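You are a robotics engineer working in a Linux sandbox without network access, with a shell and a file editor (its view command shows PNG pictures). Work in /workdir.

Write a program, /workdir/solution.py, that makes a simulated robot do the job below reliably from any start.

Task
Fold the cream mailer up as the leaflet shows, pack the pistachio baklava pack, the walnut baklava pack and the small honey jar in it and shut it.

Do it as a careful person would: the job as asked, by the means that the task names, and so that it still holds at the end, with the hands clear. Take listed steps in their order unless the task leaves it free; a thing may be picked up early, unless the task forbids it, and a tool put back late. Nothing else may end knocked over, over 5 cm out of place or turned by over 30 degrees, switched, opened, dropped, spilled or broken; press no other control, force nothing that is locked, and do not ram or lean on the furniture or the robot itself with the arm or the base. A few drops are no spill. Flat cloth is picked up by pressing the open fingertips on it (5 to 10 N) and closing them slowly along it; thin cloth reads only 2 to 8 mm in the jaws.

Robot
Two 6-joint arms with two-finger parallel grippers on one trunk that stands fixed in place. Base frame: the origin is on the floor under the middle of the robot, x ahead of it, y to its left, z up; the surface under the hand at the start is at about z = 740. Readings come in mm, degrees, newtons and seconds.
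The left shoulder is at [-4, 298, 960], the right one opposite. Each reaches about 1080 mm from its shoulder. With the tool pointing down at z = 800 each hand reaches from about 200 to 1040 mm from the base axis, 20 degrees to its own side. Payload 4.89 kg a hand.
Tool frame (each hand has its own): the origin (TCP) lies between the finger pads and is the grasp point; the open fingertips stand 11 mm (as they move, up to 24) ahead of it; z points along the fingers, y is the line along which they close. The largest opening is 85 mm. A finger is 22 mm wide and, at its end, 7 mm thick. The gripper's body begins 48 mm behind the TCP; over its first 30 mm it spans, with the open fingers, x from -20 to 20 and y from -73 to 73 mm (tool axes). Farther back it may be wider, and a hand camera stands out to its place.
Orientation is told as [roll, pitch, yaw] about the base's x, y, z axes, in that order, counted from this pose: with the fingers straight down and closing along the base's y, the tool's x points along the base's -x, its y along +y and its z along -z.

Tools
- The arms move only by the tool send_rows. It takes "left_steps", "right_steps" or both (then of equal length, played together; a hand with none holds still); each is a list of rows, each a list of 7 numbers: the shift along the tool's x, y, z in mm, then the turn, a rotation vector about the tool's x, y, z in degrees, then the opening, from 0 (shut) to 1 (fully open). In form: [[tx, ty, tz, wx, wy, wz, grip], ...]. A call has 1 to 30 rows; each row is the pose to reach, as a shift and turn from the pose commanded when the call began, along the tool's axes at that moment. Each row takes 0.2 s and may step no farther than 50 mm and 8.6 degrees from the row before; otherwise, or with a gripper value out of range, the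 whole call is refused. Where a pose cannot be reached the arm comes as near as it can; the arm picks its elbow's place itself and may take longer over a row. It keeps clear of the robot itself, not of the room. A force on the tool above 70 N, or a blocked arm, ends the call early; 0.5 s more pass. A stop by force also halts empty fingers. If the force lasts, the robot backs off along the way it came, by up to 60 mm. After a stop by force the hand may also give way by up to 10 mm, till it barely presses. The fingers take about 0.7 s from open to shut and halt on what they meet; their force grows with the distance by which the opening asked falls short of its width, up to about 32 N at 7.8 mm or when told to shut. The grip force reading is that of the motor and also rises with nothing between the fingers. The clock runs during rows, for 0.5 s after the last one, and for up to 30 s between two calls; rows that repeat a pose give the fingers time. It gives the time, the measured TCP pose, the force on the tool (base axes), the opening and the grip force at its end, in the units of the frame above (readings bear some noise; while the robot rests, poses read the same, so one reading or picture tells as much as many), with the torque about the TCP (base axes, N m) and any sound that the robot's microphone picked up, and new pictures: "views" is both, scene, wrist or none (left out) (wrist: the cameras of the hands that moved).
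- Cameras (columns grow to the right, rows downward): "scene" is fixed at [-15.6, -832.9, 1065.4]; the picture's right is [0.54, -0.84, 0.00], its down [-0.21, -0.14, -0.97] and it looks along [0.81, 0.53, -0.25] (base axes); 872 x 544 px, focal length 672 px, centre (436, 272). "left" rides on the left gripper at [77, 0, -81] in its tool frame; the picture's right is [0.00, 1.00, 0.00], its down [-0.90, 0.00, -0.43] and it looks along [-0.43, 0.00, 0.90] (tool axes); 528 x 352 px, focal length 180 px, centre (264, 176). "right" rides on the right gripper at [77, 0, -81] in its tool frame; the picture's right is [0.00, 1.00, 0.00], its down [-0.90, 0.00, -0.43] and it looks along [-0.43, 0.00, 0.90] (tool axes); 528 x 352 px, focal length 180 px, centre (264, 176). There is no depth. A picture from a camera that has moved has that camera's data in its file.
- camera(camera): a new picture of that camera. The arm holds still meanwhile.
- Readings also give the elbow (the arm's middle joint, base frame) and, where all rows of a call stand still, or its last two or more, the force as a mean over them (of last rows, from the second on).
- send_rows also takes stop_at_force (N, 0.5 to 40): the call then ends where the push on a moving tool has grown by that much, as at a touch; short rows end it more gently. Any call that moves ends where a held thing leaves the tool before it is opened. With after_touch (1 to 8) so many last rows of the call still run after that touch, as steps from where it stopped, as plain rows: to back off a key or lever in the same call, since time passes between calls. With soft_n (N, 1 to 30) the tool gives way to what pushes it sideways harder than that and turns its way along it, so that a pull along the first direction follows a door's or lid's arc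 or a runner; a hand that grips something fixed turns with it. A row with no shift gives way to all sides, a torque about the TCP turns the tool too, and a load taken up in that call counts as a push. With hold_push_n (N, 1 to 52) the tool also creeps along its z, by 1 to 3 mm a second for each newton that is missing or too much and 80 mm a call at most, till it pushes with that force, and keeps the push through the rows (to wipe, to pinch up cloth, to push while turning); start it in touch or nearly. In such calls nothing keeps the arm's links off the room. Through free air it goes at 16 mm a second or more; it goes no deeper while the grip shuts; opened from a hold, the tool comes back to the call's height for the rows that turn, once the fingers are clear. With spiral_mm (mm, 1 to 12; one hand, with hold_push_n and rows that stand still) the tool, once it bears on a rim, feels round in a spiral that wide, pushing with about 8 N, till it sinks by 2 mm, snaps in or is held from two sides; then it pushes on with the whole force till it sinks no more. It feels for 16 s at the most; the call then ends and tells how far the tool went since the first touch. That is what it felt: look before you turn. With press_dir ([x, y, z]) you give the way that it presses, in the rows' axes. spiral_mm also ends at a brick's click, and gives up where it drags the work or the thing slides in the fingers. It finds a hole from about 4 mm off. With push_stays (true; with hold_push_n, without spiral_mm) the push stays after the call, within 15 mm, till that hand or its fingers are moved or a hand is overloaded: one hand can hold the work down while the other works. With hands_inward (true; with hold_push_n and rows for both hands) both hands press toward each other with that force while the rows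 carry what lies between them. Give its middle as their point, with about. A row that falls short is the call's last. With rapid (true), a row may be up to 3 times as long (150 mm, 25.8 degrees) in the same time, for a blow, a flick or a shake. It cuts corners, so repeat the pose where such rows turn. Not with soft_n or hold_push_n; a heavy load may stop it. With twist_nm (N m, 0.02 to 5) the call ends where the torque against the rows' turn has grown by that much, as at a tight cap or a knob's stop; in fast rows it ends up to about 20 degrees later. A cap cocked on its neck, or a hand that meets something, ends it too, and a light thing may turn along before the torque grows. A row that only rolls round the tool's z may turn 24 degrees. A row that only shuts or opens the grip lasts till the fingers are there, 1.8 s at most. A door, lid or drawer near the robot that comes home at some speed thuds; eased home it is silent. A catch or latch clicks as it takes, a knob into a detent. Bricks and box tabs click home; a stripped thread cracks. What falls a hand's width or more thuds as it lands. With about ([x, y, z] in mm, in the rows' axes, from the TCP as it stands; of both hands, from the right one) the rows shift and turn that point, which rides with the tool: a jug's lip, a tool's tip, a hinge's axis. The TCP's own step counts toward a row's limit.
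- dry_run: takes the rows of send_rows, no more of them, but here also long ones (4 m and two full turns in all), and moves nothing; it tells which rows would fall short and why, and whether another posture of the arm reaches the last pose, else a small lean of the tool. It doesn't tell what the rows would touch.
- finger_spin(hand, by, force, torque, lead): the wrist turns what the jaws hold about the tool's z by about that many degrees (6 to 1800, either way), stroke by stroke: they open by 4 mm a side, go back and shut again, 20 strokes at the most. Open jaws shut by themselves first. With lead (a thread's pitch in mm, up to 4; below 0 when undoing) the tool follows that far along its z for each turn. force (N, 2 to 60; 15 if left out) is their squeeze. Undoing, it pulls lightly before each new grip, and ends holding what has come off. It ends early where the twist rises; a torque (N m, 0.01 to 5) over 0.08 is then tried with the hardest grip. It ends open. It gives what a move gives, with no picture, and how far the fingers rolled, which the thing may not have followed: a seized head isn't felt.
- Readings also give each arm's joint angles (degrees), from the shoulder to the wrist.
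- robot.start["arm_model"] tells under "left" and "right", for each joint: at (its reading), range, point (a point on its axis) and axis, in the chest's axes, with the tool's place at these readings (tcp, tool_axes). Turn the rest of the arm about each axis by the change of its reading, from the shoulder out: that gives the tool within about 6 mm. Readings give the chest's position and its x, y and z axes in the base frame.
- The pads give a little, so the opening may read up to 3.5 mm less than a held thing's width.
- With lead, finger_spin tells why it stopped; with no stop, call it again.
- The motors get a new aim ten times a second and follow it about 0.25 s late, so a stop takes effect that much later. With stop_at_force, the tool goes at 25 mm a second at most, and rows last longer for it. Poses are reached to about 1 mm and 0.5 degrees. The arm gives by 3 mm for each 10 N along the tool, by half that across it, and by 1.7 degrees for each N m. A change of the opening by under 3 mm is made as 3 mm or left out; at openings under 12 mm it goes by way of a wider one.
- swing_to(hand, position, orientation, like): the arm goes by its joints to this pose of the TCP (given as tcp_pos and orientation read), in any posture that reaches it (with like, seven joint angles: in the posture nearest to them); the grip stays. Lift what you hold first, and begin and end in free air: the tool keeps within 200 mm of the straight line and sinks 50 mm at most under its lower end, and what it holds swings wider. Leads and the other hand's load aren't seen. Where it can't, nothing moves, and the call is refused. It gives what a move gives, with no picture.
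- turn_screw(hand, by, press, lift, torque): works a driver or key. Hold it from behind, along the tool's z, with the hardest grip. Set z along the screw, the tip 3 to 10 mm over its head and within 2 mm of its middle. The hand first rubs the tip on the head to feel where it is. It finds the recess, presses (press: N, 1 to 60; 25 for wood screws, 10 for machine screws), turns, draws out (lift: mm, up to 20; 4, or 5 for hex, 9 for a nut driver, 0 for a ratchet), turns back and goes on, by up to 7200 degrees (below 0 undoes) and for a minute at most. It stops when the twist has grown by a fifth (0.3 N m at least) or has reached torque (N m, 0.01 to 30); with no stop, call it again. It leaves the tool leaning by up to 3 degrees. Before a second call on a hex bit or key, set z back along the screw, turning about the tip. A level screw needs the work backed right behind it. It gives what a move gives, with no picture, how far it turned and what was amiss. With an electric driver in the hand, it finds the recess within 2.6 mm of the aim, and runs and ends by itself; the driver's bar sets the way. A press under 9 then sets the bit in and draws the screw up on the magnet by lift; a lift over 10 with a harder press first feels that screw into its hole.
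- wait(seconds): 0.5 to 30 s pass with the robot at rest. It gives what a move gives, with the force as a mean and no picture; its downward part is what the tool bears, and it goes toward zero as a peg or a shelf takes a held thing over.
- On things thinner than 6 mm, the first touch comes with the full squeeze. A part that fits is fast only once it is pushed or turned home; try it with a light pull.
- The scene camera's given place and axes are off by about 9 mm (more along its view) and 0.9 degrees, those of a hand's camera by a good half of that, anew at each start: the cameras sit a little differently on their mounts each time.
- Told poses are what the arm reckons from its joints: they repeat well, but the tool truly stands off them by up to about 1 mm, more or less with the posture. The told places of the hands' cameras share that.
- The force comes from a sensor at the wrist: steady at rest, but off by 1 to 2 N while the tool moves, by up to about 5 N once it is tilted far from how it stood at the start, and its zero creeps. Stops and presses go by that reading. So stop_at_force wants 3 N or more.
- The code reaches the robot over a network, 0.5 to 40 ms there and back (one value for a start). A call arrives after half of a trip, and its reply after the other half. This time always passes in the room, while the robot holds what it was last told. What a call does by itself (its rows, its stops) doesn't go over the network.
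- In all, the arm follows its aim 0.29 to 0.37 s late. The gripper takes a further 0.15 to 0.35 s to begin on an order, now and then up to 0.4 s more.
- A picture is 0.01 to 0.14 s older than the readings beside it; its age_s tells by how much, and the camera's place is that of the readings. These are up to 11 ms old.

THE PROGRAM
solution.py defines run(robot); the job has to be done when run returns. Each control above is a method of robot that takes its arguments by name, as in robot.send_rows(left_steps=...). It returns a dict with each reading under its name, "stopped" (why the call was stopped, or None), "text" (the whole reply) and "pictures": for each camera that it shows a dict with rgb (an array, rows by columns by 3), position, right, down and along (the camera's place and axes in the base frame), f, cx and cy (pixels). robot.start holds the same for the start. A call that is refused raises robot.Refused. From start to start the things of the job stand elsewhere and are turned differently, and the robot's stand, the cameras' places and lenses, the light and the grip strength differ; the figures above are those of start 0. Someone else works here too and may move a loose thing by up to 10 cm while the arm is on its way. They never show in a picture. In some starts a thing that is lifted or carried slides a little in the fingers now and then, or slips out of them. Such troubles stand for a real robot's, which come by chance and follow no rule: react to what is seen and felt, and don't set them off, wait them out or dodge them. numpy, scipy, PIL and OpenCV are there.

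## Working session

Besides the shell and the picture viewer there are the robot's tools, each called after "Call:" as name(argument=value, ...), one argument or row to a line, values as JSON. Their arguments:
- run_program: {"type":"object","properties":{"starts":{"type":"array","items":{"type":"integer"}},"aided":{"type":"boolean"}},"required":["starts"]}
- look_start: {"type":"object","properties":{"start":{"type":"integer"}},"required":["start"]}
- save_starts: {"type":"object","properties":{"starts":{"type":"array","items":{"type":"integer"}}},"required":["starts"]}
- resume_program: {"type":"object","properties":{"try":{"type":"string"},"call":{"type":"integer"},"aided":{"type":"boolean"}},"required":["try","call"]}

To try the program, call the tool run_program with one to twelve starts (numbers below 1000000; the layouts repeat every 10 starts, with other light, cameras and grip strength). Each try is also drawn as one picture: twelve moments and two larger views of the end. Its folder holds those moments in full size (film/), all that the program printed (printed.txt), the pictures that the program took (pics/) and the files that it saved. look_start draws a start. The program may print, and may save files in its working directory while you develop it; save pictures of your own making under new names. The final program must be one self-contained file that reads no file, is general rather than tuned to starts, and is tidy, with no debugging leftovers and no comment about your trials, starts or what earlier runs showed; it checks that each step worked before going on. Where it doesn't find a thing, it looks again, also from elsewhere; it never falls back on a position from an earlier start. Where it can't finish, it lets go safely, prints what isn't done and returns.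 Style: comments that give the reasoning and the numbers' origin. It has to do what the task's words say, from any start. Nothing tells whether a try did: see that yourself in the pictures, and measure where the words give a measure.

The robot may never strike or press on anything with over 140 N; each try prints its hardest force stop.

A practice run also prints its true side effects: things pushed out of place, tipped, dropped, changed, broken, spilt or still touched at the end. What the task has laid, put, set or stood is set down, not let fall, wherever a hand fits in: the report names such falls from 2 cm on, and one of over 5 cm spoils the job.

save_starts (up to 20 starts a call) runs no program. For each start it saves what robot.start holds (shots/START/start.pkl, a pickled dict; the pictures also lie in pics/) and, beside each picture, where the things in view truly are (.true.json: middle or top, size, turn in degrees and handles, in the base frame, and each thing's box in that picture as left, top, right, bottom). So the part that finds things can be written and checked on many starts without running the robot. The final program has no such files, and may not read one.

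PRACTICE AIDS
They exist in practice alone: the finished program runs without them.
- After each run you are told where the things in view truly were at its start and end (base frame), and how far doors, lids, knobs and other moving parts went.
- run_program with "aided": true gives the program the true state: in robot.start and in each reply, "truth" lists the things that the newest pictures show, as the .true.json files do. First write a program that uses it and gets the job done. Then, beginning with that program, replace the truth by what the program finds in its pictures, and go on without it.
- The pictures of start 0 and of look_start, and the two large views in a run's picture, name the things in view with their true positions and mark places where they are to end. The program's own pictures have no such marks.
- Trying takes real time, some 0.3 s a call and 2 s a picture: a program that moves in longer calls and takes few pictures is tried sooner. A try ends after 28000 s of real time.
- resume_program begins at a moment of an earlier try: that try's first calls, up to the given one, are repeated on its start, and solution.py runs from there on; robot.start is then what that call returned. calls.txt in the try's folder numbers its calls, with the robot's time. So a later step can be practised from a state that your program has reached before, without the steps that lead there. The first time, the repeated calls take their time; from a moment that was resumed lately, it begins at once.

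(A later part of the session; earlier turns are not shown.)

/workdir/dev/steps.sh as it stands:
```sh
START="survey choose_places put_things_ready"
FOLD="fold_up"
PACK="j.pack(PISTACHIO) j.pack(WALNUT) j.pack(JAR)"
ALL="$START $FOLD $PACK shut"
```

```bash
cd /workdir && sed -n 1,330p src/60_job.py
```

```text
# ---------------------------------------------------------------- the job

IN_THE_WAY = -np.inf        # the readiness of a thing that the card or a hand would sweep away


class Job(Carrier):
    """The leaflet's steps, the packing and the shutting."""

    def __init__(self, robot):
        super().__init__(robot)
        self.side = 1           # the side from which the back wall is raised; the other hand faces the front
        self.holder = None      # the side whose hand is pinning the card down
        self.folding_place = self.packing_place = None
        self.swept = None       # points of the table that the work will pass over
        self.contents = {}      # name: pose in the box

    def work(self, side, poses, gap=0, stride=12.0, **options):
        """Lead a hand through right-hand poses in the box frame, mirrored to its `side`."""
        return self.arms.move(HAND_OF[side], [(*self.in_base(side, *p[:2]), p[2] if len(p) > 2 else gap)
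                                              for p in poses], stride, **options)

    def approach(self, side, pose, offset, gap=0):
        """Travel to a stand-off `offset` (box frame) from a pose."""
        self.travel(HAND_OF[side], *self.in_base(side, pose[0] + offset, pose[1]), gap)

    def leave(self, side, offset):
        self.arms.shift(HAND_OF[side], turn(Z, self.box[2]) @ (np.array(offset) * [side, 1, 1]))

    def edge_y(self, x=0.0):
        """Where the table's edge passes under the box frame's line at x."""
        a, b = relative(self.box, on_table(self.edge, [[0, 0, 0], [100, 0, 0]]))
        return a[1] + (x - a[0]) * (b[1] - a[1]) / (b[0] - a[0])

    # ------------------------------------------------------------ to the table's edge

    def choose_place(self, places, poses, start, angles):
        """The (place, side) that leaves the arms most reach and the things most room.

        `places` are (pose, cost), `poses` gives the hands' poses there for a side. Also gives the
        points low over the table that the card and the hands will sweep.
        """
        things = cKDTree(np.vstack([thing_points(*item) for item in self.things.items()])[:, :2])
        card, options = card_points(angles), []
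        card = card[card[:, 2] < 50][::3]
        for (place, cost), side in product(places, poses):
            grips = [(HAND_OF[s], self.in_base(s, *pose[:2], place)) for s, pose in poses[side]]
            spare = min(spare_reach(hand, *pose) for hand, pose in grips)
            if spare > -20:
                hands = np.vstack([hand_points(*pose, 0) for _, pose in grips])
                sliding = [on_table(p, card) for p in glide(start, place, 8)[1:]]
                swept = np.vstack([hands[hands[:, 2] < TABLE + 50], *sliding])[:, :2]
                room = min(things.query(swept, distance_upper_bound=40)[0].min(), 40)
                # Reach counts most, since things that are in the way can be moved.
                merit = min(spare, 30) + 0.15 * min(spare, 70) + 0.6 * min(room, 25) - cost
                options.append((merit, place, side, swept))
        if not options:
            raise Trouble('the arms reach no place to work at')
        print('place', max(options, key=first)[:3])      # dev
        return max(options, key=first)[1:]

    def choose_places(self):
        """Where to fold (at the table's edge) and where to pack and shut (wholly on the table)."""
        def by_edge(x, y, yaw=0):
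            return np.r_[on_table(self.edge, [x, y, 0])[:2], self.edge[2] + yaw]

        here = relative(self.edge, on_table(self.box, np.zeros(3)))[0]
        places = [(by_edge(here + x, -EDGE_Y), 0.01 * abs(x)) for x in range(-200, 201, 10)]
        poses = {side: folding_poses(side) for side in HAND_OF}
        self.folding_place, self.side, swept = self.choose_place(places, poses, self.box, {})
        here = relative(self.edge, on_table(self.folding_place, np.zeros(3)))[0]
        places = [(by_edge(here + x, inside + abs(turn(Z, yaw)[1]) @ [OUTER_X, WALL_Y, 0], yaw),
                   0.03 * abs(x) + 0.1 * abs(yaw) - 0.25 * inside)
                  for x, inside, yaw in product(range(-60, 61, 20), (20, 45), range(-50, 51, 5))]
        poses = {self.side: packing_poses(self.side)}
        self.packing_place, _, more = self.choose_place(places, poses, self.folding_place, UPRIGHT)
        self.swept = cKDTree(np.vstack([swept, more]))

    def readiness(self, name, pose):
        """The least margin for leaving a thing at a pose until it is packed."""
        box = self.packing_place
        room = self.swept.query(thing_points(name, pose)[:, :2])[0].min()
        if room < 12:
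            return IN_THE_WAY
        # It is carried round the lid's wing, and there it should not come near the table's edge.
        by_wing = on_table(box, [np.copysign(170, relative(box, on_table(pose, np.zeros(3)))[0]), -20, 0])
        return min(relative(self.edge, by_wing)[1] - 25,
                   best_way(self.ways_on_table(name, pose, on_table(box, card_points(UPRIGHT))),
                            self.ways_in_box(name, box, self.side))[0])

    def ready_place(self, name):
        """Ways to put a thing on a free spot beside the work, from where it can be packed.

        Failing that, ways to put it where the other hand can take it over, or None.
        """
        spots = [on_table(self.folding_place, [x, y, 0]) for x in range(-600, 601, 20) for y in range(20, 281, 20)]
        others = cKDTree(self.standing(without=name)[:, :2])
        radius = np.linalg.norm(THINGS[name][0][:, :2], axis=1).max()
        patch = np.vstack([np.c_[CIRCLE * r, np.zeros(len(CIRCLE))] for r in np.arange(10, radius + 40, 12)])
        spots = [p for p in spots if self.swept.query(p[:2])[0] > radius + 25 and others.query(p[:2])[0] > radius + 35
                 and relative(self.edge, p)[1] > radius + 20 and self.bare(p + patch)]

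        def merit(spot):        # hands reach best between 450 and 750 mm from their shoulders
            off = min(abs(norm((spot - SHOULDER[hand])[:2]) - 600) for hand in HANDS)
            return -max(off, 150) - 0.3 * norm(spot[:2] - self.packing_place[:2])

        def margins(ways):
            return {hand: max(ways[hand, tilt][0] for tilt in TILTS) for hand in HANDS}

        now, handover = margins(self.ways_on_table(name, self.things[name])), None
        able = [hand for hand in HANDS if now[hand] >= min(15, max(now.values()))]
        for spot, hand in product(sorted(spots, key=merit, reverse=True), able):
            pose = np.r_[spot[:2], np.degrees(np.arctan2(*(spot - SHOULDER[hand])[1::-1]))]
            goal = self.ways_on_table(name, pose)
            if margins(goal)[hand] > 25 and self.readiness(name, pose) > 25:
                print('  to', pose, relative(self.folding_place, on_table(pose, 0 * Z)))     # dev
                return goal
            if handover is None and len(able) == 1 and min(margins(goal).values()) > 15:
                handover = goal
        return handover

    def put_things_ready(self):
        """While the card still lies flat, move what is in its way or would be cut off by the upright lid."""
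        for name in list(THINGS) * 4:
            print('ready?', name, self.readiness(name, self.things[name]))      # dev
            goal = None if self.readiness(name, self.things[name]) > 12 else self.ready_place(name)
            if goal is not None:
                hand, place = self.pick_up(name, goal)
                self.set_down(hand, name, *place)
                self.find(name, [self.arms.view(hand)])
        for name, pose in self.things.items():
            if self.readiness(name, pose) == IN_THE_WAY:
                raise Trouble(f'there is no place to put the {name} ready')

    def slide_blank(self, target):
        """Slide and turn the flat blank under both fingertips, watching it follow."""
        arms, hand = self.arms, self.near_hand(target)
        side = 1 if hand == 'right' else -1
        self.park(OTHER[hand])
        # On the narrow side panels the table resists a turn less than the fingers' span can
        # give. Both fingertips must bear, so the hand leans only about their line.
        R = axes_from(leaning(Y, 8), -Y)
        pose = fingertip_on(np.array([TOP_X + 3, 12, CARD + 1]), -Z, R, 85), R
        self.approach(side, pose, 30 * Z, 85)
        self.work(side, [pose], 85, 15)
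        arms.press(hand, 12)
        for _ in range(7):
            change = apart(self.box, target)
            if norm(change[:2]) < 1.5 and abs(change[2]) < 0.6:
                break
            tcp, R = arms.aim[hand]
            grasp = relative(self.box, tcp)
            ahead = change * [1.2, 1.2, 1]      # the card slips and lags by about a quarter
            # The card only turns along while it slides, so a short way is made longer by small loops.
            direct = norm(on_table(self.box + ahead, grasp) - tcp)
            loops = int(np.clip(np.ceil((8 * abs(change[2]) - direct) / 44), 0, 3))
            way = [(on_table(self.box + u * ahead, grasp + 7 * (Y - turn(Z, 360 * loops * u) @ Y)),
                    turn(Z, u * ahead[2]) @ R) for u in np.linspace(0, 1, max(8 * loops, 4) + 1)[1:]]
            arms.move(hand, way, 8, rest=2, hold_push_n=12, press_dir=(R.T @ -Z).tolist(), push_stays=True)
            view = arms.view(hand)
            if self.angles:
                self.box, _, _, agreed = fit_mailer(view, self.box + 0.75 * ahead, self.angles, self.spreads(), 9, [0])
            else:
                guesses = [swung(self.box + share * ahead, arms.aim[hand][0], angle)
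                           for share, angle in product((0.6, 0.75, 0.9), (0, 5, -5, 10, -10))]
                self.box, agreed = max((fit_blank(view, guess) for guess in guesses), key=last)
            print('  slide', ahead, 'left', apart(self.box, target), 'agreed %.2f' % agreed, arms.force(hand), np.array(arms.readings[hand + '_moment']) @ turn(Z, self.box[2]) * 10)     # dev
            if agreed < 0.1:
                break
        arms.shift(hand, 40 * Z)
        if self.angles:
            self.see_box(side)
        else:
            self.see_blank(hand)

    def bring_to_edge(self, nearer=4, farther=4):
        """Flat card gives a finger no hold, so its front is slid out over the table's edge."""
        for _ in range(7):
            off = [self.edge_y(x) - EDGE_Y for x in (-150, 150)]
            print('edge', np.array(off))     # dev
            if -nearer < min(off) and max(off) < farther and norm((self.box - self.folding_place)[:2]) < 25:
                return
            self.slide_blank(self.folding_place)
        raise Trouble("the mailer is not at the table's edge")

    # ------------------------------------------------------------ steps 2 to 5: the walls

    def hold(self, side, pose, newtons):
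        """Bear on the card with shut fingers; tells whether they got there without meeting anything."""
        self.approach(side, pose, -120 * pose[1][:, 2])
        self.work(side, [(pose[0] + Z, pose[1])], stride=5, stop_at_force=8)
        self.holder = side
        arrived = norm(self.arms.pose(HAND_OF[side])[0] - self.in_base(side, *pose)[0]) < 8
        if arrived:
            self.arms.press(HAND_OF[side], newtons)
        return arrived

    def release(self):
        """Take the holding hand's load off straight up, so as not to drag the card, then back out."""
        if self.holder is not None:
            hand, self.holder = HAND_OF[self.holder], None
            tcp, R = self.arms.aim[hand]
            self.arms.fly(hand, [(tcp + k * Z, R) for k in (3, 6, 10)] + [(tcp + 20 * Z - 110 * R[:, 2], R)], 30)

    def pin_floor(self, side, pose=FLOOR_HOLD):
        """Have one hand press on the floor, as a crease takes ten times the mailer's weight."""
        for _ in range(4):
            hand = HAND_OF[side]
            if (self.holder == side and self.arms.force(hand)[2] > 20
                    and norm(self.arms.pose(hand)[0] - self.in_base(side, *pose)[0]) < 14):
                return
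            self.release()
            self.hold(side, pose, 31)       # enough friction against the 5 N or so that bend a wall
            self.see_box(-side)
        raise Trouble('the mailer cannot be held down')

    def overbend(self, side, keys, name, start, farther=0):
        """Push a wall over and let it come back.

        From 130 degrees on the ears bear on the side panels, which jolts the holding hand
        unless it goes slowly.
        """
        peak = OVERBEND[name] + farther
        self.work(side, [pushing(keys, name, a) for a in np.r_[np.linspace(start, 121, 17), 124:peak:27j]])
        self.arms.wait(10)      # a crease held this long comes back 8 degrees less
        self.note('  peak')
        self.work(side, [pushing(keys, name, a) for a in np.linspace(peak - 7, 68, 12)])

    def raise_back_wall(self):
        """Tip the blank up over the table's edge to get a finger under it, then bend the wall over.

        Tipping lets the blank slide some mm away from that finger, and each costs a degree of bend.
        """
        side, arms = self.side, self.arms
        self.bring_to_edge()
        before, edge, under = self.box, self.edge_y(), pushing(BACK_KEYS, 'back', 42)
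        tilts = np.arange(0, max(38 - self.angles.get('back', 0), 1), 4)
        self.approach(side, under, [110, 10, 40])
        self.approach(-side, see_saw(edge, 0), [0, -10, 25], 85)
        self.work(-side, [see_saw(edge, tilt) for tilt in tilts], 85, 6, rest=1)
        self.work(side, [(under[0] + [70, 10, 5], under[1]), under], rest=1)
        self.work(-side, [see_saw(edge, tilt - 6) for tilt in tilts[::-1]], 85, 6)
        arms.press(HAND_OF[-side], 28)
        self.holder = -side
        self.note('held')
        self.overbend(side, BACK_KEYS, 'back', 46, farther=2 * (len(tilts) > 1))
        self.leave(side, [90, 30, 60])
        self.release()
        self.angles.update({'back': 85, 'lid': -8, 'tuck': 0, ('wing', side): 8, ('wing', -side): 0,
                            ('back ear', 1): -17, ('back ear', -1): -17})
        self.see_box(side, 'back')
        return self.angles['back'] > 81 and norm(apart(before, self.box)[:2]) < 12

    def raise_front_wall(self):
        side = self.side
        self.bring_to_edge(9, 9)
        self.pin_floor(side, FRONT_HOLD)
        under = pushing(FRONT_KEYS, 'front', -20)
        self.approach(-side, under, [0, -35, -5])
        self.work(-side, [under])
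        self.overbend(-side, FRONT_KEYS, 'front', -10)
        self.leave(-side, [0, -50, 50])
        self.angles.update({'front': 87, ('front ear', 1): -27, ('front ear', -1): -27})
        self.see_box(-side, 'front')
        self.release()
        return self.angles['front'] > 83

    def fold_ear(self, side, name):
        """Sweep an ear round with a fingertip; from 165 degrees it comes back to about 92."""
        self.pin_floor(-side)
        entry = round_ear(name, EAR_KEYS[name][0][0])
        self.approach(side, entry, -55 * entry[1][:, 2])
        self.work(side, [round_ear(name, a) for a in np.linspace(EAR_KEYS[name][0][0], 148, 19)])
        self.arms.wait(2)
        tcp, R = round_ear(name, 58)
        self.work(side, [round_ear(name, a) for a in np.linspace(138, 58, 7)] + [(tcp - 100 * R[:, 2], R)], stride=20)
        self.angles[name, side] = 91
        self.see_box(side, (name, side))
        return self.angles[name, side] > 75

    def right_wall(self, side, name):
        """A crease stays wherever it is left within some 15 degrees, so a push sets a wall upright."""
        way = [pushing(WALL_KEYS[name], name, a) for a in (58, 70, 80, 88, 95)]
        away = [90, 30, 60] if name == 'back' else [0, -15, 50]
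        self.approach(side, way[0], away)
        self.work(side, way, rest=2)
        self.work(side, way[-2::-1])
        self.leave(side, away)
        self.angles[name] = 87

    def seat_tabs(self, side):
        """From astride a rolled wall, pinch its layers together and push its tabs into the floor's slots."""
        arms, hand = self.arms, HAND_OF[side]
        self.work(side, SIDE_PINCH, stride=3, rest=4)
        self.note('pinched %.1f' % self.arms.gap(hand))
        # Let go, the tabs may spring back onto the slots' rims. So the pads drag them in, slipping at 28 N.
        arms.press(hand, 30, 11)
        self.note('dragged')
        tcp, R = arms.pose(hand)
        # The top strip is only 7 mm wide, and the pinch tells its place better than a picture does.
        off = np.clip(relative(self.box, tcp)[0] - side * STRIP_X, -4, 4)
        print('  strip off %.1f' % off)     # dev
        self.box = self.box + turn(Z, self.box[2]) @ X * off
        arms.move(hand, [(tcp + 7 * Z, R, ASTRIDE_SIDE[2])], rest=3)        # the arm has given by 9 mm
        self.note('opened')
        tcp, R = self.in_base(side, *OVER_SIDE[:2])
        arms.fly(hand, [(tcp, R)], 20, rest=2)
        self.work(side, [(STRIP_PRESS[0] + 10 * Z, STRIP_PRESS[1]), STRIP_PRESS], stride=20)
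        arms.press(hand, 24, 11)        # the tabs click at about 6 N; more sets the wall square
        self.note('pressed at %s' % relative(true_box() if TRUTH else self.box, arms.pose(hand)[0]))
        self.leave(side, [0, 0, 40])

    def roll_side(self, side):
        """Raise a side wall, roll it over the ears and press it till both its tabs click."""
        self.pin_floor(-side)
        if side == self.side:       # the first side's top strip then keeps both walls upright
            for name in WALL_KEYS:
                if self.angles[name] < 83.5:
                    self.right_wall(side, name)
            self.see_box(side)
            self.pin_floor(-side)
        clicks = self.arms.clicks
        self.approach(side, SIDE_LIFT[0], [-10, -35, 10], 85)
        if self.work(side, SIDE_LIFT + SIDE_OVER + SIDE_DOWN, stride=8, stop_at_force=25)['stopped']:
            raise Trouble('a side wall sticks as it is rolled over')
        self.note('rolled')
        self.seat_tabs(side)
        if self.arms.clicks < clicks + 2:
            self.work(side, [OVER_SIDE], rest=3)
```

```bash
cd /workdir && sed -n 330,600p src/60_job.py; cat src/70_run.py; cat dev/mk.py dev/final.py
```

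```text
            self.work(side, [OVER_SIDE], rest=3)
            if self.work(side, [ASTRIDE_SIDE], stop_at_force=8)['stopped']:
                self.work(side, [OVER_SIDE])
            else:
                self.seat_tabs(side)
        chain = [(name, side) for name in ('outer', 'top', 'inner')]
        self.angles.update(dict.fromkeys(chain + [(name, side) for name in EAR_KEYS], 90))
        if self.arms.clicks >= clicks + 2:
            self.see_box(side)
            return True
        self.angles.update({chain[1]: 40, chain[2]: 62})        # how they spring back if the tabs missed
        self.see_box(side, chain[0])
        outer = self.angles[chain[0]]
        if 20 < outer <= 82:        # the finger's path only suits a side that lies flat
            raise Trouble("a side wall's tabs do not catch")
        self.angles.update(dict.fromkeys(chain, 90 if outer > 82 else 0))
        return outer > 82

    def fold_up(self):
        side = self.side
        insist('the back wall does not stand', self.raise_back_wall)
        self.mark('back')       # dev
        insist('the front wall does not stand', self.raise_front_wall)
        self.mark('front')      # dev
        for s, name in product((-side, side), EAR_KEYS):
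            insist(f'a {name} is not folded in', self.fold_ear, s, name)
        self.mark('ears')       # dev
        for s in (side, -side):
            insist('a side wall does not lock', self.roll_side, s)
        self.release()

    # ------------------------------------------------------------ packing

    def move_box(self):
        """Draw the box by a side wall from the table's edge to where it is packed."""
        hand = HAND_OF[self.side]
        self.park(OTHER[hand])
        self.approach(self.side, WALL_GRIP, 60 * Z, WALL_GRIP[2])
        if not self.work(self.side, [WALL_GRIP], stride=5, stop_at_force=8)['stopped']:
            self.work(self.side, [(*WALL_GRIP[:2], 4)], rest=4)
            if self.arms.grips(hand):
                way = [self.in_base(self.side, *WALL_GRIP[:2], box) for box in glide(self.box, self.packing_place, 10)]
                self.arms.move(hand, way, 8, rest=2)
                self.box = self.packing_place
        self.let_go(hand, WALL_GRIP[2])
        self.see_box(self.side)
        return self.in_place()

    def in_place(self):
        return norm(apart(self.box, self.packing_place) * [1, 1, 3]) < 30

    def see_inside(self, name):
        """A thing's pose in the box frame, mirrored as the hand poses are, or None if it is not in the box."""
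        expected = np.r_[on_table(self.box, [self.side * JAR_X, JAR_Y, 0])[:2], 0]
        for skip in range(2):
            view = self.see_box(self.side, eyes=HIGH_EYES[skip:])
            seen = find_thing(view, name, self.edge, expected, CARD)
            self.inside(name, view, seen)       # dev
            if seen is not None:
                x, y, _ = relative(self.box, on_table(seen[0], np.zeros(3)))
                if abs(x) < WING_X and abs(y) < WALL_Y:
                    return np.array([self.side * x, y, wrap(seen[0][2] - self.box[2] - 90, 180)])
        return None

    def put_in(self, name):
        if not self.in_place():
            insist('the box is not where it can be packed', self.move_box)
        hand, place = self.pick_up(name, self.ways_in_box(name, self.box, self.side))
        self.set_down(hand, name, *place, 80, turn(Z, self.box[2]) @ Y * -25)      # clear of the lid
        lost_at = self.things.pop(name)
        self.park(HAND_OF[-self.side])
        self.contents[name] = self.see_inside(name)
        if self.contents[name] is None:
            self.things[name] = lost_at
            self.find(name)
        return self.contents[name] is not None

    def nudge(self, name):
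        """Push a pack aside along the floor; the light box may follow by a few mm."""
        side, (x, _, yaw), goal = self.side, self.contents[name], PACK_PLACES[name][1]
        entry = nudging(x + 7 + 11 * abs(np.tan(np.radians(yaw))))
        self.approach(side, entry, 65 * Z, entry[2])
        if not self.work(side, [entry], stride=5, stop_at_force=8)['stopped']:
            self.work(side, [nudging(goal)], stride=5, rest=2)
            self.work(side, [nudging(goal + 4)])
        self.leave(side, 70 * Z)
        seen = self.see_inside(name)
        if seen is not None:
            self.contents[name] = seen
        return self.contents[name][0] < goal + 10

    def pack(self, name):
        insist(f'the {name} is not in the box', self.put_in, name)
        if name != JAR:
            insist(f'the {name} leaves no room for the rest', self.nudge, name)

    # ------------------------------------------------------------ steps 6 and 7: wings, tuck and lid

    def together(self, poses, gaps):
        """Lead both hands through mirrored poses, one row each."""
        gaps = np.broadcast_to(gaps, len(poses))
        self.arms.play({hand: [(*self.in_base(side, *pose), gap) for pose, gap in zip(poses, gaps)]
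                        for side, hand in HAND_OF.items()})

    def fold_wings(self):
        """The least push slides the box, so the hands grip a wing each and bend them against each other."""
        path = [on_wing(*row) for row in finely(WING_PATH, 5)]
        tcp, R = astride_wing(5, self.angles['lid'])
        for side in HAND_OF:
            self.approach(side, (tcp, R), -45 * R[:, 2], 50)
        self.together([(tcp - back * R[:, 2], R) for back in (30, 15, 0, 0)], 50)
        self.together([(p, R) for p in np.linspace(tcp, path[0][0], 8)] + path[:1] * 3,
                      np.r_[np.linspace(46, 14, 8), 0, 0, 0])
        self.note('gripped %.1f %.1f' % (self.arms.gap('left'), self.arms.gap('right')))
        if not all(CARD - 1.5 < self.arms.gap(hand) < CARD + 6 for hand in HANDS):
            self.together(path[:1] * 3 + [(path[0][0] - back * R[:, 2], R) for back in (20, 40, 60)], 50)
            self.see_box(self.side, 'lid', ('wing', 1), ('wing', -1))
            return False
        self.together(path[1:] + path[-1:], 0)
        self.note('wings')
        self.angles.update({'lid': 50, ('wing', 1): 88, ('wing', -1): 88})
        return True

    def leave_wing(self, side):
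        tcp, R = on_wing(*WING_PATH[-1])
        self.work(side, [(tcp, R)], 32, rest=2)
        self.work(side, [(tcp - 50 * R[:, 2], R), (tcp - 75 * R[:, 2] + 65 * X, R)], 32, 15)

    def lower_lid(self):
        """The lid would spring open, so one hand keeps its wing till the other bears on the lid."""
        side = self.side
        self.leave_wing(-side)
        self.approach(-side, on_lid(48), [0, 12, 14])
        self.work(-side, [on_lid(48)], rest=1)
        self.leave_wing(side)
        self.work(-side, [on_lid(a) for a in range(52, 89, 4)], rest=1)
        self.angles['lid'] = 88
        if not self.hold(side, LID_HOLD, 7):
            raise Trouble('the lid does not come down')
        self.leave(-side, 25 * Z)
        self.note('lowered')

    def bend_tuck(self):
        side = self.side
        self.approach(-side, TUCK_OVER_WALL[0], 10 * Z)
        self.work(-side, TUCK_OVER_WALL[:16], rest=3)
        self.note('bend')
        self.work(-side, TUCK_OVER_WALL[16:], rest=1)
        self.leave(-side, [0, -45, 10])
        self.leave(side, [0, 25, 35])
        self.holder = None
        self.angles.update({'lid': 69, 'tuck': 25})
        self.see_box(side, 'lid', 'tuck')

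    def crease_tuck(self):
        side = self.side
        self.approach(side, BACK_STOP, [10, 25, 25])
        self.work(side, [BACK_STOP], rest=1)
        toggle = tuck_toggle(self.angles)
        self.approach(-side, toggle[0], [0, -10, 0])
        self.work(-side, toggle[:6], stride=5, rest=5)
        self.note('toggle')
        self.work(-side, toggle[6:], stride=7)
        self.angles.update({'lid': 44, 'tuck': 62})
        self.see_box(-side, 'lid', 'tuck')
        return self.angles['lid'] < 55 and self.angles['tuck'] > 48

    def tuck_in(self):
        """Steer the tuck in behind the front wall and press the lid home."""
        side = self.side
        insist('the tuck is not bent in', self.crease_tuck)
        path = [on_tuck(*row, 25, 28) for row in finely(TUCK_PATH, 6)]
        self.approach(-side, path[0], [0, -5, 5])
        self.work(-side, path, stride=4, rest=1)
        self.note('tucked')
        tcp, R = path[-1]
        self.work(-side, [(tcp - y * Y, R) for y in (5, 10, 15, 25)] + [(tcp - 25 * Y + 50 * Z, R)])
        self.leave(side, [20, 30, 60])
        self.work(-side, [on_lid(58)], stride=20)
        self.work(-side, [on_lid(a) for a in np.linspace(61, 90, 12)], rest=1)
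        self.arms.press(HAND_OF[-side], 10, 10)
        self.leave(-side, 60 * Z)
        self.angles.update({'lid': 90, 'tuck': 88})
        self.see_box(side, 'lid', 'tuck')
        # Only a tuck that is inside holds the lid down; by then little of it shows.
        return self.angles['lid'] > 84 and self.angles['tuck'] > 72

    def shut(self):
        if not self.in_place():
            insist('the box is not where it can be shut', self.move_box)
        insist('the wings cannot be gripped', self.fold_wings)
        self.lower_lid()
        self.bend_tuck()
        self.mark('bent')       # dev
        insist('the lid does not stay shut', self.tuck_in)

    def clear_hand(self, hand):
        """Put back what the hand carries, let go of the card, back out and park."""
        arms = self.arms
        if arms.load[hand] is not None:
            self.set_down(hand, self.carried, *self.origin)
        self.release()
        tcp, R = arms.aim[hand]
        if tcp[2] < TABLE + 200:
            arms.move(hand, [(tcp, R, max(arms.opening[hand], 26))], rest=2)
            arms.move(hand, [(tcp - 80 * R[:, 2], R)], 12, stop_at_force=15)
        self.park(hand)


def insist(failure, step, *arguments):
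    """Try a step, which tells whether it worked, up to three times."""
    if not any(step(*arguments) for _ in range(3)):
        raise Trouble(failure)


def glide(start, end, count):
    """Poses on the table along a straight slide."""
    return start + np.outer(np.linspace(0, 1, count), apart(start, end))


def folding_poses(side):
    """(hand's side, pose) for the most stretched and lowest poses at the table's edge."""
    tcp, R = pushing(BACK_KEYS, 'back', 42)
    poses = [(side, (tcp + [x, x / 7, 0], R)) for x in (0, 35, 70)] + [(side, pushing(BACK_KEYS, 'back', 60))]
    poses += [(-side, see_saw(EDGE_Y, tilt)) for tilt in (0, 36)]
    tcp, R = round_ear('back ear', 58)
    return poses + [(s, pose) for s in (1, -1)
                    for pose in (FLOOR_HOLD, SIDE_LIFT[0], round_ear('back ear', -50), (tcp - 100 * R[:, 2], R))]


def packing_poses(side):
    """The same for packing and shutting."""
    poses = [(side, pose) for pose in (WALL_GRIP, nudging(-52), BACK_STOP)]
    poses += [(-side, pose) for pose in (tuck_toggle({})[5], on_tuck(*TUCK_PATH[1], 25, 28), on_lid(48))]
    return poses + [(s, pose) for s in (1, -1) for pose in (astride_wing(5, -10), on_wing(*WING_PATH[-1]))]


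def run(robot):
    """Do the job's steps in order. Whatever stops them, the hands let go and back away."""
    job = Job(robot)
    steps = [('finding the mailer and the things', job.survey),
             ('choosing where to work', job.choose_places),
             ('making room', job.put_things_ready),
             ('folding the mailer up', job.fold_up),
             *((f'packing the {name}', partial(job.pack, name)) for name in THINGS),
             ('shutting the lid', job.shut)]
    try:
        while steps:
            steps[0][1]()
            steps.pop(0)
        print('Done: the mailer is folded, packed and shut.')
    except Exception as trouble:
        print(f'Not done: {", ".join(text for text, _ in steps)}; {trouble}.')
    for hand in sorted(HANDS, key=lambda hand: job.arms.load[hand] is None):
        try:
            job.clear_hand(hand)
        except (Trouble, robot.Refused) as trouble:
            print(f'The {hand} hand is not parked: {trouble}.')
"""mk.py [run:mark] step... -> solution.py (dev build); prints the call to resume from"""
import sys,glob,re
a=sys.argv[1:]; S='None'
if re.match(r'\d+_start\d+:',a[0]):
    run,tag=a.pop(0).split(':',1); L=[l.split('|') for l in open(f'/workdir/runs/{run}/marks.txt') if tag in l.split('|')[0]][-1]; S=L[2].strip()
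    c=[l.split() for l in open(f'/workdir/runs/{run}/calls.txt') if 'wait' in l]; print('resume',run,'call',min(c,key=lambda w:abs(float(w[1])-float(L[1])))[0])
src=''.join(open(f).read() for f in sorted(glob.glob('/workdir/src/*.py')))
out=src+open('/workdir/dev/hooks.py').read()+open('/workdir/dev/extra.py').read()+'\nRESUME = %s\nSTEPS = %r\n'%(S.replace('np.float64',''),[s if '(' in s else 'j.%s()'%s for s in a])
compile(out,'solution.py','exec'); open('/workdir/solution.py','w').write(out)
"""src/*.py without the dev lines -> solution.py"""
import glob,re
L=''.join(open(f).read() for f in sorted(glob.glob('/workdir/src/*.py'))).split('\n')
out='\n'.join(l for l in L if not l.rstrip().endswith('# dev') and not l.strip().startswith('self.note('))
compile(out,'solution.py','exec'); open('/workdir/solution.py','w').write(out)
print(out.count('\n'),'lines')
for i,l in enumerate(out.split('\n'),1):
    if len(l)>120: print(i,len(l),l.strip()[:150])
```

```bash
cd /workdir && . dev/steps.sh; python3 dev/mk.py $ALL; cat dev/hooks.py
```

```text
# ======== dev hooks
import pickle
np.set_printoptions(precision=1, suppress=True, linewidth=200)
_print = print
def print(*a, **k):
    with open('log.txt', 'a') as f: _print(*a, **k, file=f)
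    if str(a[0]).startswith(('TROUBLE', 'Traceback', 'Not done', 'Done')): _print(*a, **k)
TRUTH = {}; SEEN = set(); KEEP = []
_take = Arms.take
def take(self, reply):
    if reply.get('truth'):
        SEEN.clear()
        for t in reply['truth']: TRUTH[t['name']] = t; SEEN.add(t['name'])
    extra = [l for l in reply.get('text', '').split('\n') if l and not l.startswith(('left', 'right', 't:', 'chest', 'stops so', 'age', 'pict', 'taken'))]
    if extra and 'push' not in ' '.join(extra)[:60]: print('   !', ' / '.join(extra)[:230])
    return _take(self, reply)
Arms.take = take
def key_of(n):
    w = n[13:].split(); s = {'left': -1, 'right': 1}.get(w[0])
    if s: return {'front ear': 'front ear', 'back ear': 'back ear', 'outer wall': 'outer', 'wall top': 'top', 'inner wall': 'inner', 'lid wing': 'wing'}[' '.join(w[1:])], s
    return w[0]
def short(k): return k if isinstance(k, str) else ''.join(w[0] for w in k[0].split()) + 'LR'[k[1] > 0]
def true_angles(seen=True): return {key_of(n): t['now'] for n, t in TRUTH.items() if 'now' in t and (n in SEEN or not seen)}
def true_box():
    m = TRUTH['cream mailer']; return np.array([*m['centre'][:2], m['yaw']], float)
LAST = {}
def changed():
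    c = {k: a for k, a in true_angles().items() if abs(a - LAST.get(k, 0)) > 0.9}; LAST.update(c)
    return ' '.join('%s=%.0f' % (short(k), a) for k, a in c.items())
def note(self, tag, cam='scene'):
    cam = cam if TRUTH else None
    F = {h: (self.arms.force(h) @ turn(Z, self.box[2])).round(1).tolist() for h in HANDS}
    if cam: self.arms.view(cam)
    if not TRUTH: return print(tag, F)
    d = true_box() - self.box; d[2] = wrap(d[2]); d[:2] = d[:2] @ turn(Z, self.box[2])[:2, :2]
    print(tag, 'L', *F['left'], 'R', *F['right'], '|', d.round() + 0 if 'cream mailer' in SEEN else '?', TRUTH['cream mailer'].get('tilt') or '', changed())
Job.note = note
def state(job): return repr({'box': job.box.round(2).tolist(), 'angles': job.angles, 'edge': job.edge.round(2).tolist(), 'side': job.side, 'home': {h: [v.round(3).tolist() for v in p] for h, p in job.home.items()}, 'things': {n: p.round(1).tolist() for n, p in job.things.items()}, 'fix': {h: f.round(2).tolist() for h, f in job.arms.fix.items()}, 'places': [(job.box if p is None else p).round(2).tolist() for p in (job.folding_place, job.packing_place)], 'holder': job.holder, 'contents': {n: p.round(1).tolist() for n, p in job.contents.items() if p is not None}, 'opening': {h: float(g) for h, g in job.arms.opening.items()}})
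def mark(job, tag):
    print('==', tag, job.arms.readings['t'])
    job.arms.take(job.arms.robot.wait(seconds=.5)); open('marks.txt', 'a').write('%s|%.1f|%s\n' % (tag, job.arms.readings['t'], state(job)))
def restore(job, S):
    job.box = np.array(S['box']); job.angles = S['angles']; job.edge = np.array(S['edge']); job.side = S['side']
    if 'home' in S: job.home = {h: tuple(map(np.array, p)) for h, p in S['home'].items()}
    job.things = {n: np.array(p) for n, p in S['things'].items()}; job.arms.fix = {h: np.array(f) for h, f in S['fix'].items()}; job.arms.opening = S['opening']
    job.holder = S.get('holder'); job.contents = {n: np.array(p) for n, p in S.get('contents', {}).items()}
    if 'places' in S: job.folding_place, job.packing_place = map(np.array, S['places'])
def run(robot):
    job = Job(robot)
    if RESUME: restore(job, RESUME)
    for step in STEPS:
        try: exec(step, globals(), {'j': job})
        except Trouble as e: print('TROUBLE', step, e); break
        except Exception: import traceback; print(traceback.format_exc()); break
        mark(job, step)
    for hand in HANDS if 'shut' in STEPS[-1] else ():
        try: job.clear_hand(hand)
        except Exception: import traceback; print(traceback.format_exc())
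    if KEEP: pickle.dump(KEEP, open('keep.pkl', 'wb'))
```

Call:
run_program(
  starts=[50,52,59,56,54],
  aided=true,
)

```text
start 50: the program ran to its end; ended at 758 s after 322 calls; force stops 0; side effects: none; picture: runs/084_start50/film.png
truly, at the start (base frame, mm): cream mailer middle [703.0, -388.0, 741.0], turned -131.0 degrees; pistachio baklava pack middle [865.0, -105.0, 754.0], turned -60.0 degrees; cream mailer inside top [706.0, -390.0, 743.0], turned -131.0 degrees; walnut baklava pack middle [1039.0, -184.0, 754.0], turned -22.0 degrees; small honey jar middle [434.0, -520.0, 756.0], turned 113.0 degrees; cream mailer right front ear middle [563.0, -419.0, 741.0], turned to -0.0 degrees (shut 90.0, open 0.0); cream mailer right inner wall middle [579.0, -533.0, 741.0], turned to 0.0 degrees (shut 90.0, open 0.0); cream mailer right wall top middle [600.0, -508.0, 741.0], turned to 0.0 degrees (shut 90.0, open 0.0); cream mailer right outer wall middle [623.0, -482.0, 741.0], turned to -0.0 degrees (shut 90.0, open 0.0); cream mailer left front ear middle [713.0, -245.0, 741.0], turned to -0.0 degrees (shut 90.0, open 0.0); cream mailer front wall middle [638.0, -331.0, 741.0], turned to 0.0 degrees (shut 90.0, open 0.0); cream mailer right back ear middle [693.0, -531.0, 741.0], turned to 0.0 degrees (shut 90.0, open 0.0); cream mailer left inner wall middle [828.0, -243.0, 741.0], turned to 0.0 degrees (shut 90.0, open 0.0); cream mailer left wall top middle [806.0, -268.0, 741.0], turned to 0.0 degrees (shut 90.0, open 0.0); cream mailer left outer wall middle [784.0, -294.0, 741.0], turned to -0.0 degrees (shut 90.0, open 0.0); cream mailer back wall middle [769.0, -445.0, 741.0], turned to -0.0 degrees (shut 90.0,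 open 0.0)
truly, at the end (base frame, mm): cream mailer middle [704.0, -319.0, 741.0], turned -107.0 degrees; pistachio baklava pack middle [719.0, -274.0, 757.0], turned -16.0 degrees; cream mailer inside top [708.0, -320.0, 743.0], turned -107.0 degrees; walnut baklava pack middle [706.0, -316.0, 757.0], turned -17.0 degrees; small honey jar middle [683.0, -364.0, 759.0], turned -85.0 degrees; cream mailer right wall top middle [678.0, -405.0, 803.0], turned to 89.6 degrees (shut 90.0, open 0.0); cream mailer front wall middle [650.0, -302.0, 772.0], turned to 89.5 degrees (shut 90.0, open 0.0); cream mailer tuck flap middle [653.0, -303.0, 771.0], turned to 88.1 degrees (shut 90.0, open 0.0); cream mailer right lid wing middle [681.0, -398.0, 778.0], turned to 89.0 degrees (shut 90.0, open 0.0); cream mailer lid middle [705.0, -319.0, 800.0], turned to 91.5 degrees (shut 90.0, open 0.0); cream mailer right outer wall middle [677.0, -408.0, 772.0], turned to 89.5 degrees (shut 90.0, open 0.0); cream mailer right inner wall middle [679.0, -401.0, 773.0], turned to 89.8 degrees (shut 90.0, open 0.0); cream mailer left wall top middle [731.0, -232.0, 802.0], turned to 91.4 degrees (shut 90.0, open 0.0); cream mailer left lid wing middle [729.0, -240.0, 778.0], turned to 89.0 degrees (shut 90.0, open 0.0); cream mailer left inner wall middle [730.0, -236.0, 772.0], turned to 88.0 degrees (shut 90.0, open 0.0); cream mailer back wall middle [758.0, -335.0, 772.0], turned to 90.9 degrees (shut 90.0, open 0.0)
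truly, parts that move: cream mailer right front ear turns from 90 (shut) to 0 (open) degrees: -0 at the start, -43 to 162 on the way, 89.5 at the end; cream mailer right inner wall turns from 90 (shut) to 0 (open) degrees: 0 at the start, 0 to 108.4 on the way, 89.8 at the end; cream mailer right wall top turns from 90 (shut) to 0 (open) degrees: 0 at the start, 0 to 99 on the way, 89.6 at the end; cream mailer right outer wall turns from 90 (shut) to 0 (open) degrees: -0 at the start, -0 to 90.4 on the way, 89.5 at the end; cream mailer left front ear turns from 90 (shut) to 0 (open) degrees: -0 at the start, -43 to 160.3 on the way, 89.5 at the end; cream mailer front wall turns from 90 (shut) to 0 (open) degrees: 0 at the start, 0 to 150.5 on the way, 89.5 at the end; cream mailer right back ear turns from 90 (shut) to 0 (open) degrees: 0 at the start, -46.6 to 161.5 on the way, 89.5 at the end; cream mailer left inner wall turns from 90 (shut) to 0 (open) degrees: 0 at the start, 0 to 110.1 on the way, 88 at the end

start 52: the program ran to its end; ended at 884 s after 370 calls; force stops 0; side effects: none; picture: runs/084_start52/film.png
truly, at the start (base frame, mm): cream mailer middle [796.0, 337.0, 741.0], turned -107.0 degrees; pistachio baklava pack middle [742.0, 548.0, 754.0], turned -100.0 degrees; cream mailer inside top [799.0, 336.0, 743.0], turned -107.0 degrees; walnut baklava pack middle [858.0, 596.0, 754.0], turned 177.0 degrees; small honey jar middle [963.0, -67.0, 756.0], turned 180.0 degrees; cream mailer left front ear middle [748.0, 472.0, 741.0], turned to -0.0 degrees (shut 90.0, open 0.0); cream mailer front wall middle [713.0, 363.0, 741.0], turned to 0.0 degrees (shut 90.0, open 0.0); cream mailer left outer wall middle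 [833.0, 455.0, 741.0], turned to -0.0 degrees (shut 90.0, open 0.0); cream mailer left wall top middle [843.0, 487.0, 741.0], turned to 0.0 degrees (shut 90.0, open 0.0); cream mailer left inner wall middle [853.0, 519.0, 741.0], turned to 0.0 degrees (shut 90.0, open 0.0); cream mailer right inner wall middle [738.0, 155.0, 741.0], turned to 0.0 degrees (shut 90.0, open 0.0); cream mailer right front ear middle [680.0, 253.0, 741.0], turned to -0.0 degrees (shut 90.0, open 0.0); cream mailer right wall top middle [748.0, 186.0, 741.0], turned to 0.0 degrees (shut 90.0, open 0.0); cream mailer right outer wall middle [759.0, 219.0, 741.0], turned to -0.0 degrees (shut 90.0, open 0.0)
truly, at the end (base frame, mm): cream mailer middle [797.0, 90.0, 741.0], turned -114.0 degrees; pistachio baklava pack middle [819.0, 131.0, 757.0], turned 155.0 degrees; cream mailer inside top [801.0, 89.0, 743.0], turned -114.0 degrees; walnut baklava pack middle [796.0, 93.0, 757.0], turned 155.0 degrees; small honey jar middle [769.0, 50.0, 759.0], turned -122.0 degrees; cream mailer front wall middle [746.0, 113.0, 772.0], turned to 89.5 degrees (shut 90.0, open 0.0); cream mailer tuck flap middle [748.0, 112.0, 771.0], turned to 88.1 degrees (shut 90.0, open 0.0); cream mailer lid middle [798.0, 90.0, 800.0], turned to 91.5 degrees (shut 90.0, open 0.0); cream mailer right wall top middle [760.0, 8.0, 803.0], turned to 88.7 degrees (shut 90.0, open 0.0); cream mailer left wall top middle [834.0, 172.0, 803.0], turned to 89.6 degrees (shut 90.0, open 0.0)
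truly, parts that move: cream mailer left front ear turns from 90 (shut) to 0 (open) degrees: -0 at the start, -32.9 to 162.7 on the way, 89.5 at the end; cream mailer front wall turns from 90 (shut) to 0 (open) degrees: 0 at the start, 0 to 148.1 on the way, 89.5 at the end; cream mailer left outer wall turns from 90 (shut) to 0 (open) degrees: -0 at the start, -0 to 90.4 on the way, 89.5 at the end; cream mailer left wall top turns from 90 (shut) to 0 (open) degrees: 0 at the start, -0.3 to 98.9 on the way, 89.6 at the end; cream mailer left inner wall turns from 90 (shut) to 0 (open) degrees: 0 at the start, 0 to 109.8 on the way, 89.7 at the end; cream mailer right inner wall turns from 90 (shut) to 0 (open) degrees: 0 at the start, 0 to 110 on the way, 90.6 at the end; cream mailer right front ear turns from 90 (shut) to 0 (open) degrees: -0 at the start, -32.9 to 163 on the way, 89.5 at the end; cream mailer right wall top turns from 90 (shut) to 0 (open) degrees: 0 at the start, 0 to 98.8 on the way, 88.7 at the end

start 59: the program ran to its end; ended at 311 s after 134 calls; force stops 0; side effects: none; picture: runs/084_start59/film.png
truly, at the start (base frame, mm): cream mailer middle [746.0, 281.0, 741.0], turned -82.0 degrees; pistachio baklava pack middle [931.0, 489.0, 754.0], turned 4.0 degrees; cream mailer inside top [750.0, 281.0, 743.0], turned -82.0 degrees; walnut baklava pack middle [735.0, 563.0, 754.0], turned 151.0 degrees; small honey jar middle [735.0, 10.0, 756.0], turned -177.0 degrees; cream mailer right front ear middle [677.0, 155.0, 741.0], turned to -0.0 degrees (shut 90.0, open 0.0); cream mailer right inner wall middle [772.0, 92.0, 741.0], turned to 0.0 degrees (shut 90.0, open 0.0); cream mailer right wall top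 middle [767.0, 125.0, 741.0], turned to 0.0 degrees (shut 90.0, open 0.0); cream mailer right outer wall middle [763.0, 158.0, 741.0], turned to -0.0 degrees (shut 90.0, open 0.0); cream mailer front wall middle [660.0, 269.0, 741.0], turned to 0.0 degrees (shut 90.0, open 0.0); cream mailer left front ear middle [645.0, 383.0, 741.0], turned to -0.0 degrees (shut 90.0, open 0.0); cream mailer left inner wall middle [719.0, 470.0, 741.0], turned to 0.0 degrees (shut 90.0, open 0.0); cream mailer left wall top middle [724.0, 437.0, 741.0], turned to 0.0 degrees (shut 90.0, open 0.0); cream mailer right back ear middle [846.0, 179.0, 741.0], turned to 0.0 degrees (shut 90.0, open 0.0); cream mailer left outer wall middle [728.0, 404.0, 741.0], turned to -0.0 degrees (shut 90.0, open 0.0); cream mailer back wall middle [832.0, 293.0, 741.0], turned to -0.0 degrees (shut 90.0, open 0.0)
truly, at the end (base frame, mm): cream mailer middle [612.0, 304.0, 741.0], turned -108.0 degrees; pistachio baklava pack middle [931.0, 489.0, 754.0], turned 4.0 degrees; cream mailer inside top [615.0, 303.0, 743.0], turned -108.0 degrees; walnut baklava pack middle [735.0, 563.0, 754.0], turned 151.0 degrees; small honey jar middle [735.0, 10.0, 756.0], turned -177.0 degrees; cream mailer front wall middle [529.0, 331.0, 741.0], turned to -0.0 degrees (shut 90.0, open 0.0); cream mailer right front ear middle [495.0, 221.0, 741.0], turned to -0.1 degrees (shut 90.0, open 0.0); cream mailer left front ear middle [565.0, 440.0, 742.0], turned to 0.0 degrees (shut 90.0, open 0.0); cream mailer right outer wall middle [573.0, 186.0, 742.0], turned to 0.0 degrees (shut 90.0, open 0.0); cream mailer right wall top middle [563.0, 154.0, 742.0], turned to 0.8 degrees (shut 90.0, open 0.0); cream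 mailer right back ear middle [638.0, 182.0, 775.0], turned to 45.2 degrees (shut 90.0, open 0.0); cream mailer right lid wing middle [698.0, 187.0, 843.0], turned to 83.0 degrees (shut 90.0, open 0.0); cream mailer left outer wall middle [650.0, 422.0, 742.0], turned to 0.4 degrees (shut 90.0, open 0.0); cream mailer back wall middle [685.0, 280.0, 764.0], turned to 47.7 degrees (shut 90.0, open 0.0); cream mailer right inner wall middle [553.0, 122.0, 742.0], turned to 0.1 degrees (shut 90.0, open 0.0); cream mailer left wall top middle [660.0, 454.0, 742.0], turned to 0.0 degrees (shut 90.0, open 0.0)
truly, parts that move: cream mailer right front ear turns from 90 (shut) to 0 (open) degrees: -0 at the start, -0.1 to -0 on the way, -0.1 at the end; cream mailer right inner wall turns from 90 (shut) to 0 (open) degrees: 0 at the start, 0 to 0.1 on the way, 0.1 at the end; cream mailer right wall top turns from 90 (shut) to 0 (open) degrees: 0 at the start, -0.2 to 0.8 on the way, 0.8 at the end; cream mailer right outer wall turns from 90 (shut) to 0 (open) degrees: -0 at the start, -0.1 to 0.9 on the way, 0 at the end; cream mailer front wall turns from 90 (shut) to 0 (open) degrees: 0 at the start, 0 to 1.3 on the way, -0 at the end; cream mailer left front ear turns from 90 (shut) to 0 (open) degrees: -0 at the start, -0 to 0.1 on the way, 0 at the end; cream mailer left inner wall turns from 90 (shut) to 0 (open) degrees: 0 at the start, -0.1 to 0.2 on the way, -0.1 at the end; cream mailer left wall top turns from 90 (shut) to 0 (open) degrees: 0 at the start, -0.1 to 0.1 on the way, 0 at the end
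TROUBLE j.fold_up() the back wall does not stand

start 56: the program ran to its end; ended at 714 s after 301 calls; force stops 0; side effects: none; picture: runs/084_start56/film.png
truly, at the start (base frame, mm): cream mailer middle [781.0, 328.0, 741.0], turned -118.0 degrees; pistachio baklava pack middle [862.0, 684.0, 754.0], turned 170.0 degrees; cream mailer inside top [785.0, 326.0, 743.0], turned -118.0 degrees; walnut baklava pack middle [806.0, 579.0, 754.0], turned 102.0 degrees; small honey jar middle [786.0, -65.0, 756.0], turned 94.0 degrees; cream mailer left front ear middle [760.0, 470.0, 742.0], turned to -0.0 degrees (shut 90.0, open 0.0); cream mailer right inner wall middle [691.0, 159.0, 741.0], turned to 0.0 degrees (shut 90.0, open 0.0); cream mailer front wall middle [705.0, 369.0, 742.0], turned to 0.0 degrees (shut 90.0, open 0.0); cream mailer right wall top middle [707.0, 189.0, 741.0], turned to 0.0 degrees (shut 90.0, open 0.0); cream mailer right outer wall middle [723.0, 219.0, 741.0], turned to -0.0 degrees (shut 90.0, open 0.0)
truly, at the end (base frame, mm): cream mailer middle [765.0, 143.0, 741.0], turned -88.0 degrees; cream mailer front wall middle [708.0, 141.0, 772.0], turned to 89.5 degrees (shut 90.0, open 0.0); cream mailer left wall top middle [762.0, 233.0, 802.0], turned to 91.6 degrees (shut 90.0, open 0.0); cream mailer tuck flap middle [711.0, 141.0, 771.0], turned to 88.1 degrees (shut 90.0, open 0.0); cream mailer left lid wing middle [763.0, 225.0, 778.0], turned to 89.0 degrees (shut 90.0, open 0.0); cream mailer left outer wall middle [761.0, 236.0, 772.0], turned to 89.6 degrees (shut 90.0, open 0.0); cream mailer left inner wall middle [762.0, 229.0, 772.0], turned to 87.8 degrees (shut 90.0, open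 0.0); cream mailer lid middle [765.0, 143.0, 800.0], turned to 91.5 degrees (shut 90.0, open 0.0); cream mailer right wall top middle [768.0, 53.0, 802.0], turned to 91.6 degrees (shut 90.0, open 0.0); cream mailer right inner wall middle [768.0, 56.0, 772.0], turned to 87.8 degrees (shut 90.0, open 0.0); cream mailer right outer wall middle [768.0, 49.0, 772.0], turned to 89.6 degrees (shut 90.0, open 0.0)
truly, parts that move: cream mailer left front ear turns from 90 (shut) to 0 (open) degrees: -0 at the start, -30.1 to 160.8 on the way, 89.5 at the end; cream mailer right inner wall turns from 90 (shut) to 0 (open) degrees: 0 at the start, 0 to 110.5 on the way, 87.8 at the end; cream mailer front wall turns from 90 (shut) to 0 (open) degrees: 0 at the start, 0 to 147.5 on the way, 89.5 at the end; cream mailer right wall top turns from 90 (shut) to 0 (open) degrees: 0 at the start, -0.1 to 98.4 on the way, 91.6 at the end; cream mailer right outer wall turns from 90 (shut) to 0 (open) degrees: -0 at the start, -0 to 90.4 on the way, 89.6 at the end; cream mailer right front ear turns from 90 (shut) to 0 (open) degrees: -0 at the start, -30.1 to 162 on the way, 89.5 at the end; cream mailer right back ear turns from 90 (shut) to 0 (open) degrees: 0 at the start, -28 to 160.5 on the way, 89.5 at the end; cream mailer back wall turns from 90 (shut) to 0 (open) degrees: 0 at the start, -0.9 to 147.1 on the way, 90.9 at the end

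start 54: the program ran to its end; ended at 806 s after 342 calls; force stops 0; side effects: none; picture: runs/084_start54/film.png
truly, at the start (base frame, mm): cream mailer middle [747.0, -294.0, 741.0], turned -159.0 degrees; pistachio baklava pack middle [946.0, -121.0, 754.0], turned 64.0 degrees; cream mailer inside top [748.0, -298.0, 743.0], turned -159.0 degrees; walnut baklava pack middle [1064.0, -195.0, 754.0], turned 4.0 degrees; small honey jar middle [574.0, -590.0, 756.0], turned 45.0 degrees; cream mailer front wall middle [716.0, -213.0, 741.0], turned to 0.0 degrees (shut 90.0, open 0.0); cream mailer left front ear middle [823.0, -173.0, 741.0], turned to -0.0 degrees (shut 90.0, open 0.0); cream mailer right front ear middle [609.0, -255.0, 741.0], turned to -0.0 degrees (shut 90.0, open 0.0); cream mailer right lid wing middle [711.0, -493.0, 741.0], turned to 0.0 degrees (shut 90.0, open 0.0); cream mailer right back ear middle [670.0, -415.0, 741.0], turned to 0.0 degrees (shut 90.0, open 0.0); cream mailer right inner wall middle [568.0, -363.0, 741.0], turned to 0.0 degrees (shut 90.0, open 0.0); cream mailer right wall top middle [599.0, -351.0, 741.0], turned to 0.0 degrees (shut 90.0, open 0.0); cream mailer right outer wall middle [631.0, -339.0, 741.0], turned to -0.0 degrees (shut 90.0, open 0.0); cream mailer left outer wall middle [862.0, -250.0, 741.0], turned to -0.0 degrees (shut 90.0, open 0.0); cream mailer left wall top middle [894.0, -238.0, 741.0], turned to 0.0 degrees (shut 90.0, open 0.0); cream mailer lid middle [808.0, -455.0, 741.0], turned to -0.0 degrees (shut 90.0, open 0.0)
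truly, at the end (base frame, mm): cream mailer middle [705.0, -310.0, 741.0], turned -106.0 degrees; pistachio baklava pack middle [716.0, -260.0, 757.0], turned -16.0 degrees; cream mailer inside top [709.0, -311.0, 743.0], turned -106.0 degrees; walnut baklava pack middle [705.0, -303.0, 757.0], turned -16.0 degrees; small honey jar middle [680.0, -353.0, 759.0], turned 123.0 degrees; cream mailer right wall top middle [681.0, -397.0, 803.0], turned to 90.1 degrees (shut 90.0, open 0.0); cream mailer front wall middle [651.0, -294.0, 772.0], turned to 89.5 degrees (shut 90.0, open 0.0); cream mailer tuck flap middle [654.0, -295.0, 771.0], turned to 88.1 degrees (shut 90.0, open 0.0); cream mailer right lid wing middle [684.0, -390.0, 778.0], turned to 89.0 degrees (shut 90.0, open 0.0); cream mailer lid middle [706.0, -310.0, 800.0], turned to 91.5 degrees (shut 90.0, open 0.0); cream mailer right outer wall middle [680.0, -400.0, 772.0], turned to 89.5 degrees (shut 90.0, open 0.0); cream mailer right inner wall middle [682.0, -393.0, 773.0], turned to 89.2 degrees (shut 90.0, open 0.0); cream mailer left wall top middle [730.0, -223.0, 802.0], turned to 92.2 degrees (shut 90.0, open 0.0); cream mailer left lid wing middle [729.0, -231.0, 778.0], turned to 89.0 degrees (shut 90.0, open 0.0); cream mailer left inner wall middle [729.0, -227.0, 772.0], turned to 87.2 degrees (shut 90.0, open 0.0); cream mailer back wall middle [759.0, -325.0, 772.0], turned to 90.9 degrees (shut 90.0, open 0.0)
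truly, parts that move: cream mailer front wall turns from 90 (shut) to 0 (open) degrees: 0 at the start, 0 to 149.9 on the way, 89.5 at the end; cream mailer left front ear turns from 90 (shut) to 0 (open) degrees: -0 at the start, -40.4 to 162.2 on the way, 89.5 at the end; cream mailer right front ear turns from 90 (shut) to 0 (open) degrees: -0 at the start, -40.4 to 163.4 on the way, 89.5 at the end; cream mailer right lid wing turns from 90 (shut) to 0 (open) degrees: 0 at the start, 0 to 94 on the way, 89 at the end; cream mailer right back ear turns from 90 (shut) to 0 (open) degrees: 0 at the start, -42.7 to 160.8 on the way, 89.5 at the end; cream mailer right inner wall turns from 90 (shut) to 0 (open) degrees: 0 at the start, -0.2 to 109.6 on the way, 89.2 at the end; cream mailer right wall top turns from 90 (shut) to 0 (open) degrees: 0 at the start, 0 to 99.2 on the way, 90.1 at the end; cream mailer right outer wall turns from 90 (shut) to 0 (open) degrees: -0 at the start, -0 to 90.4 on the way, 89.5 at the end
```

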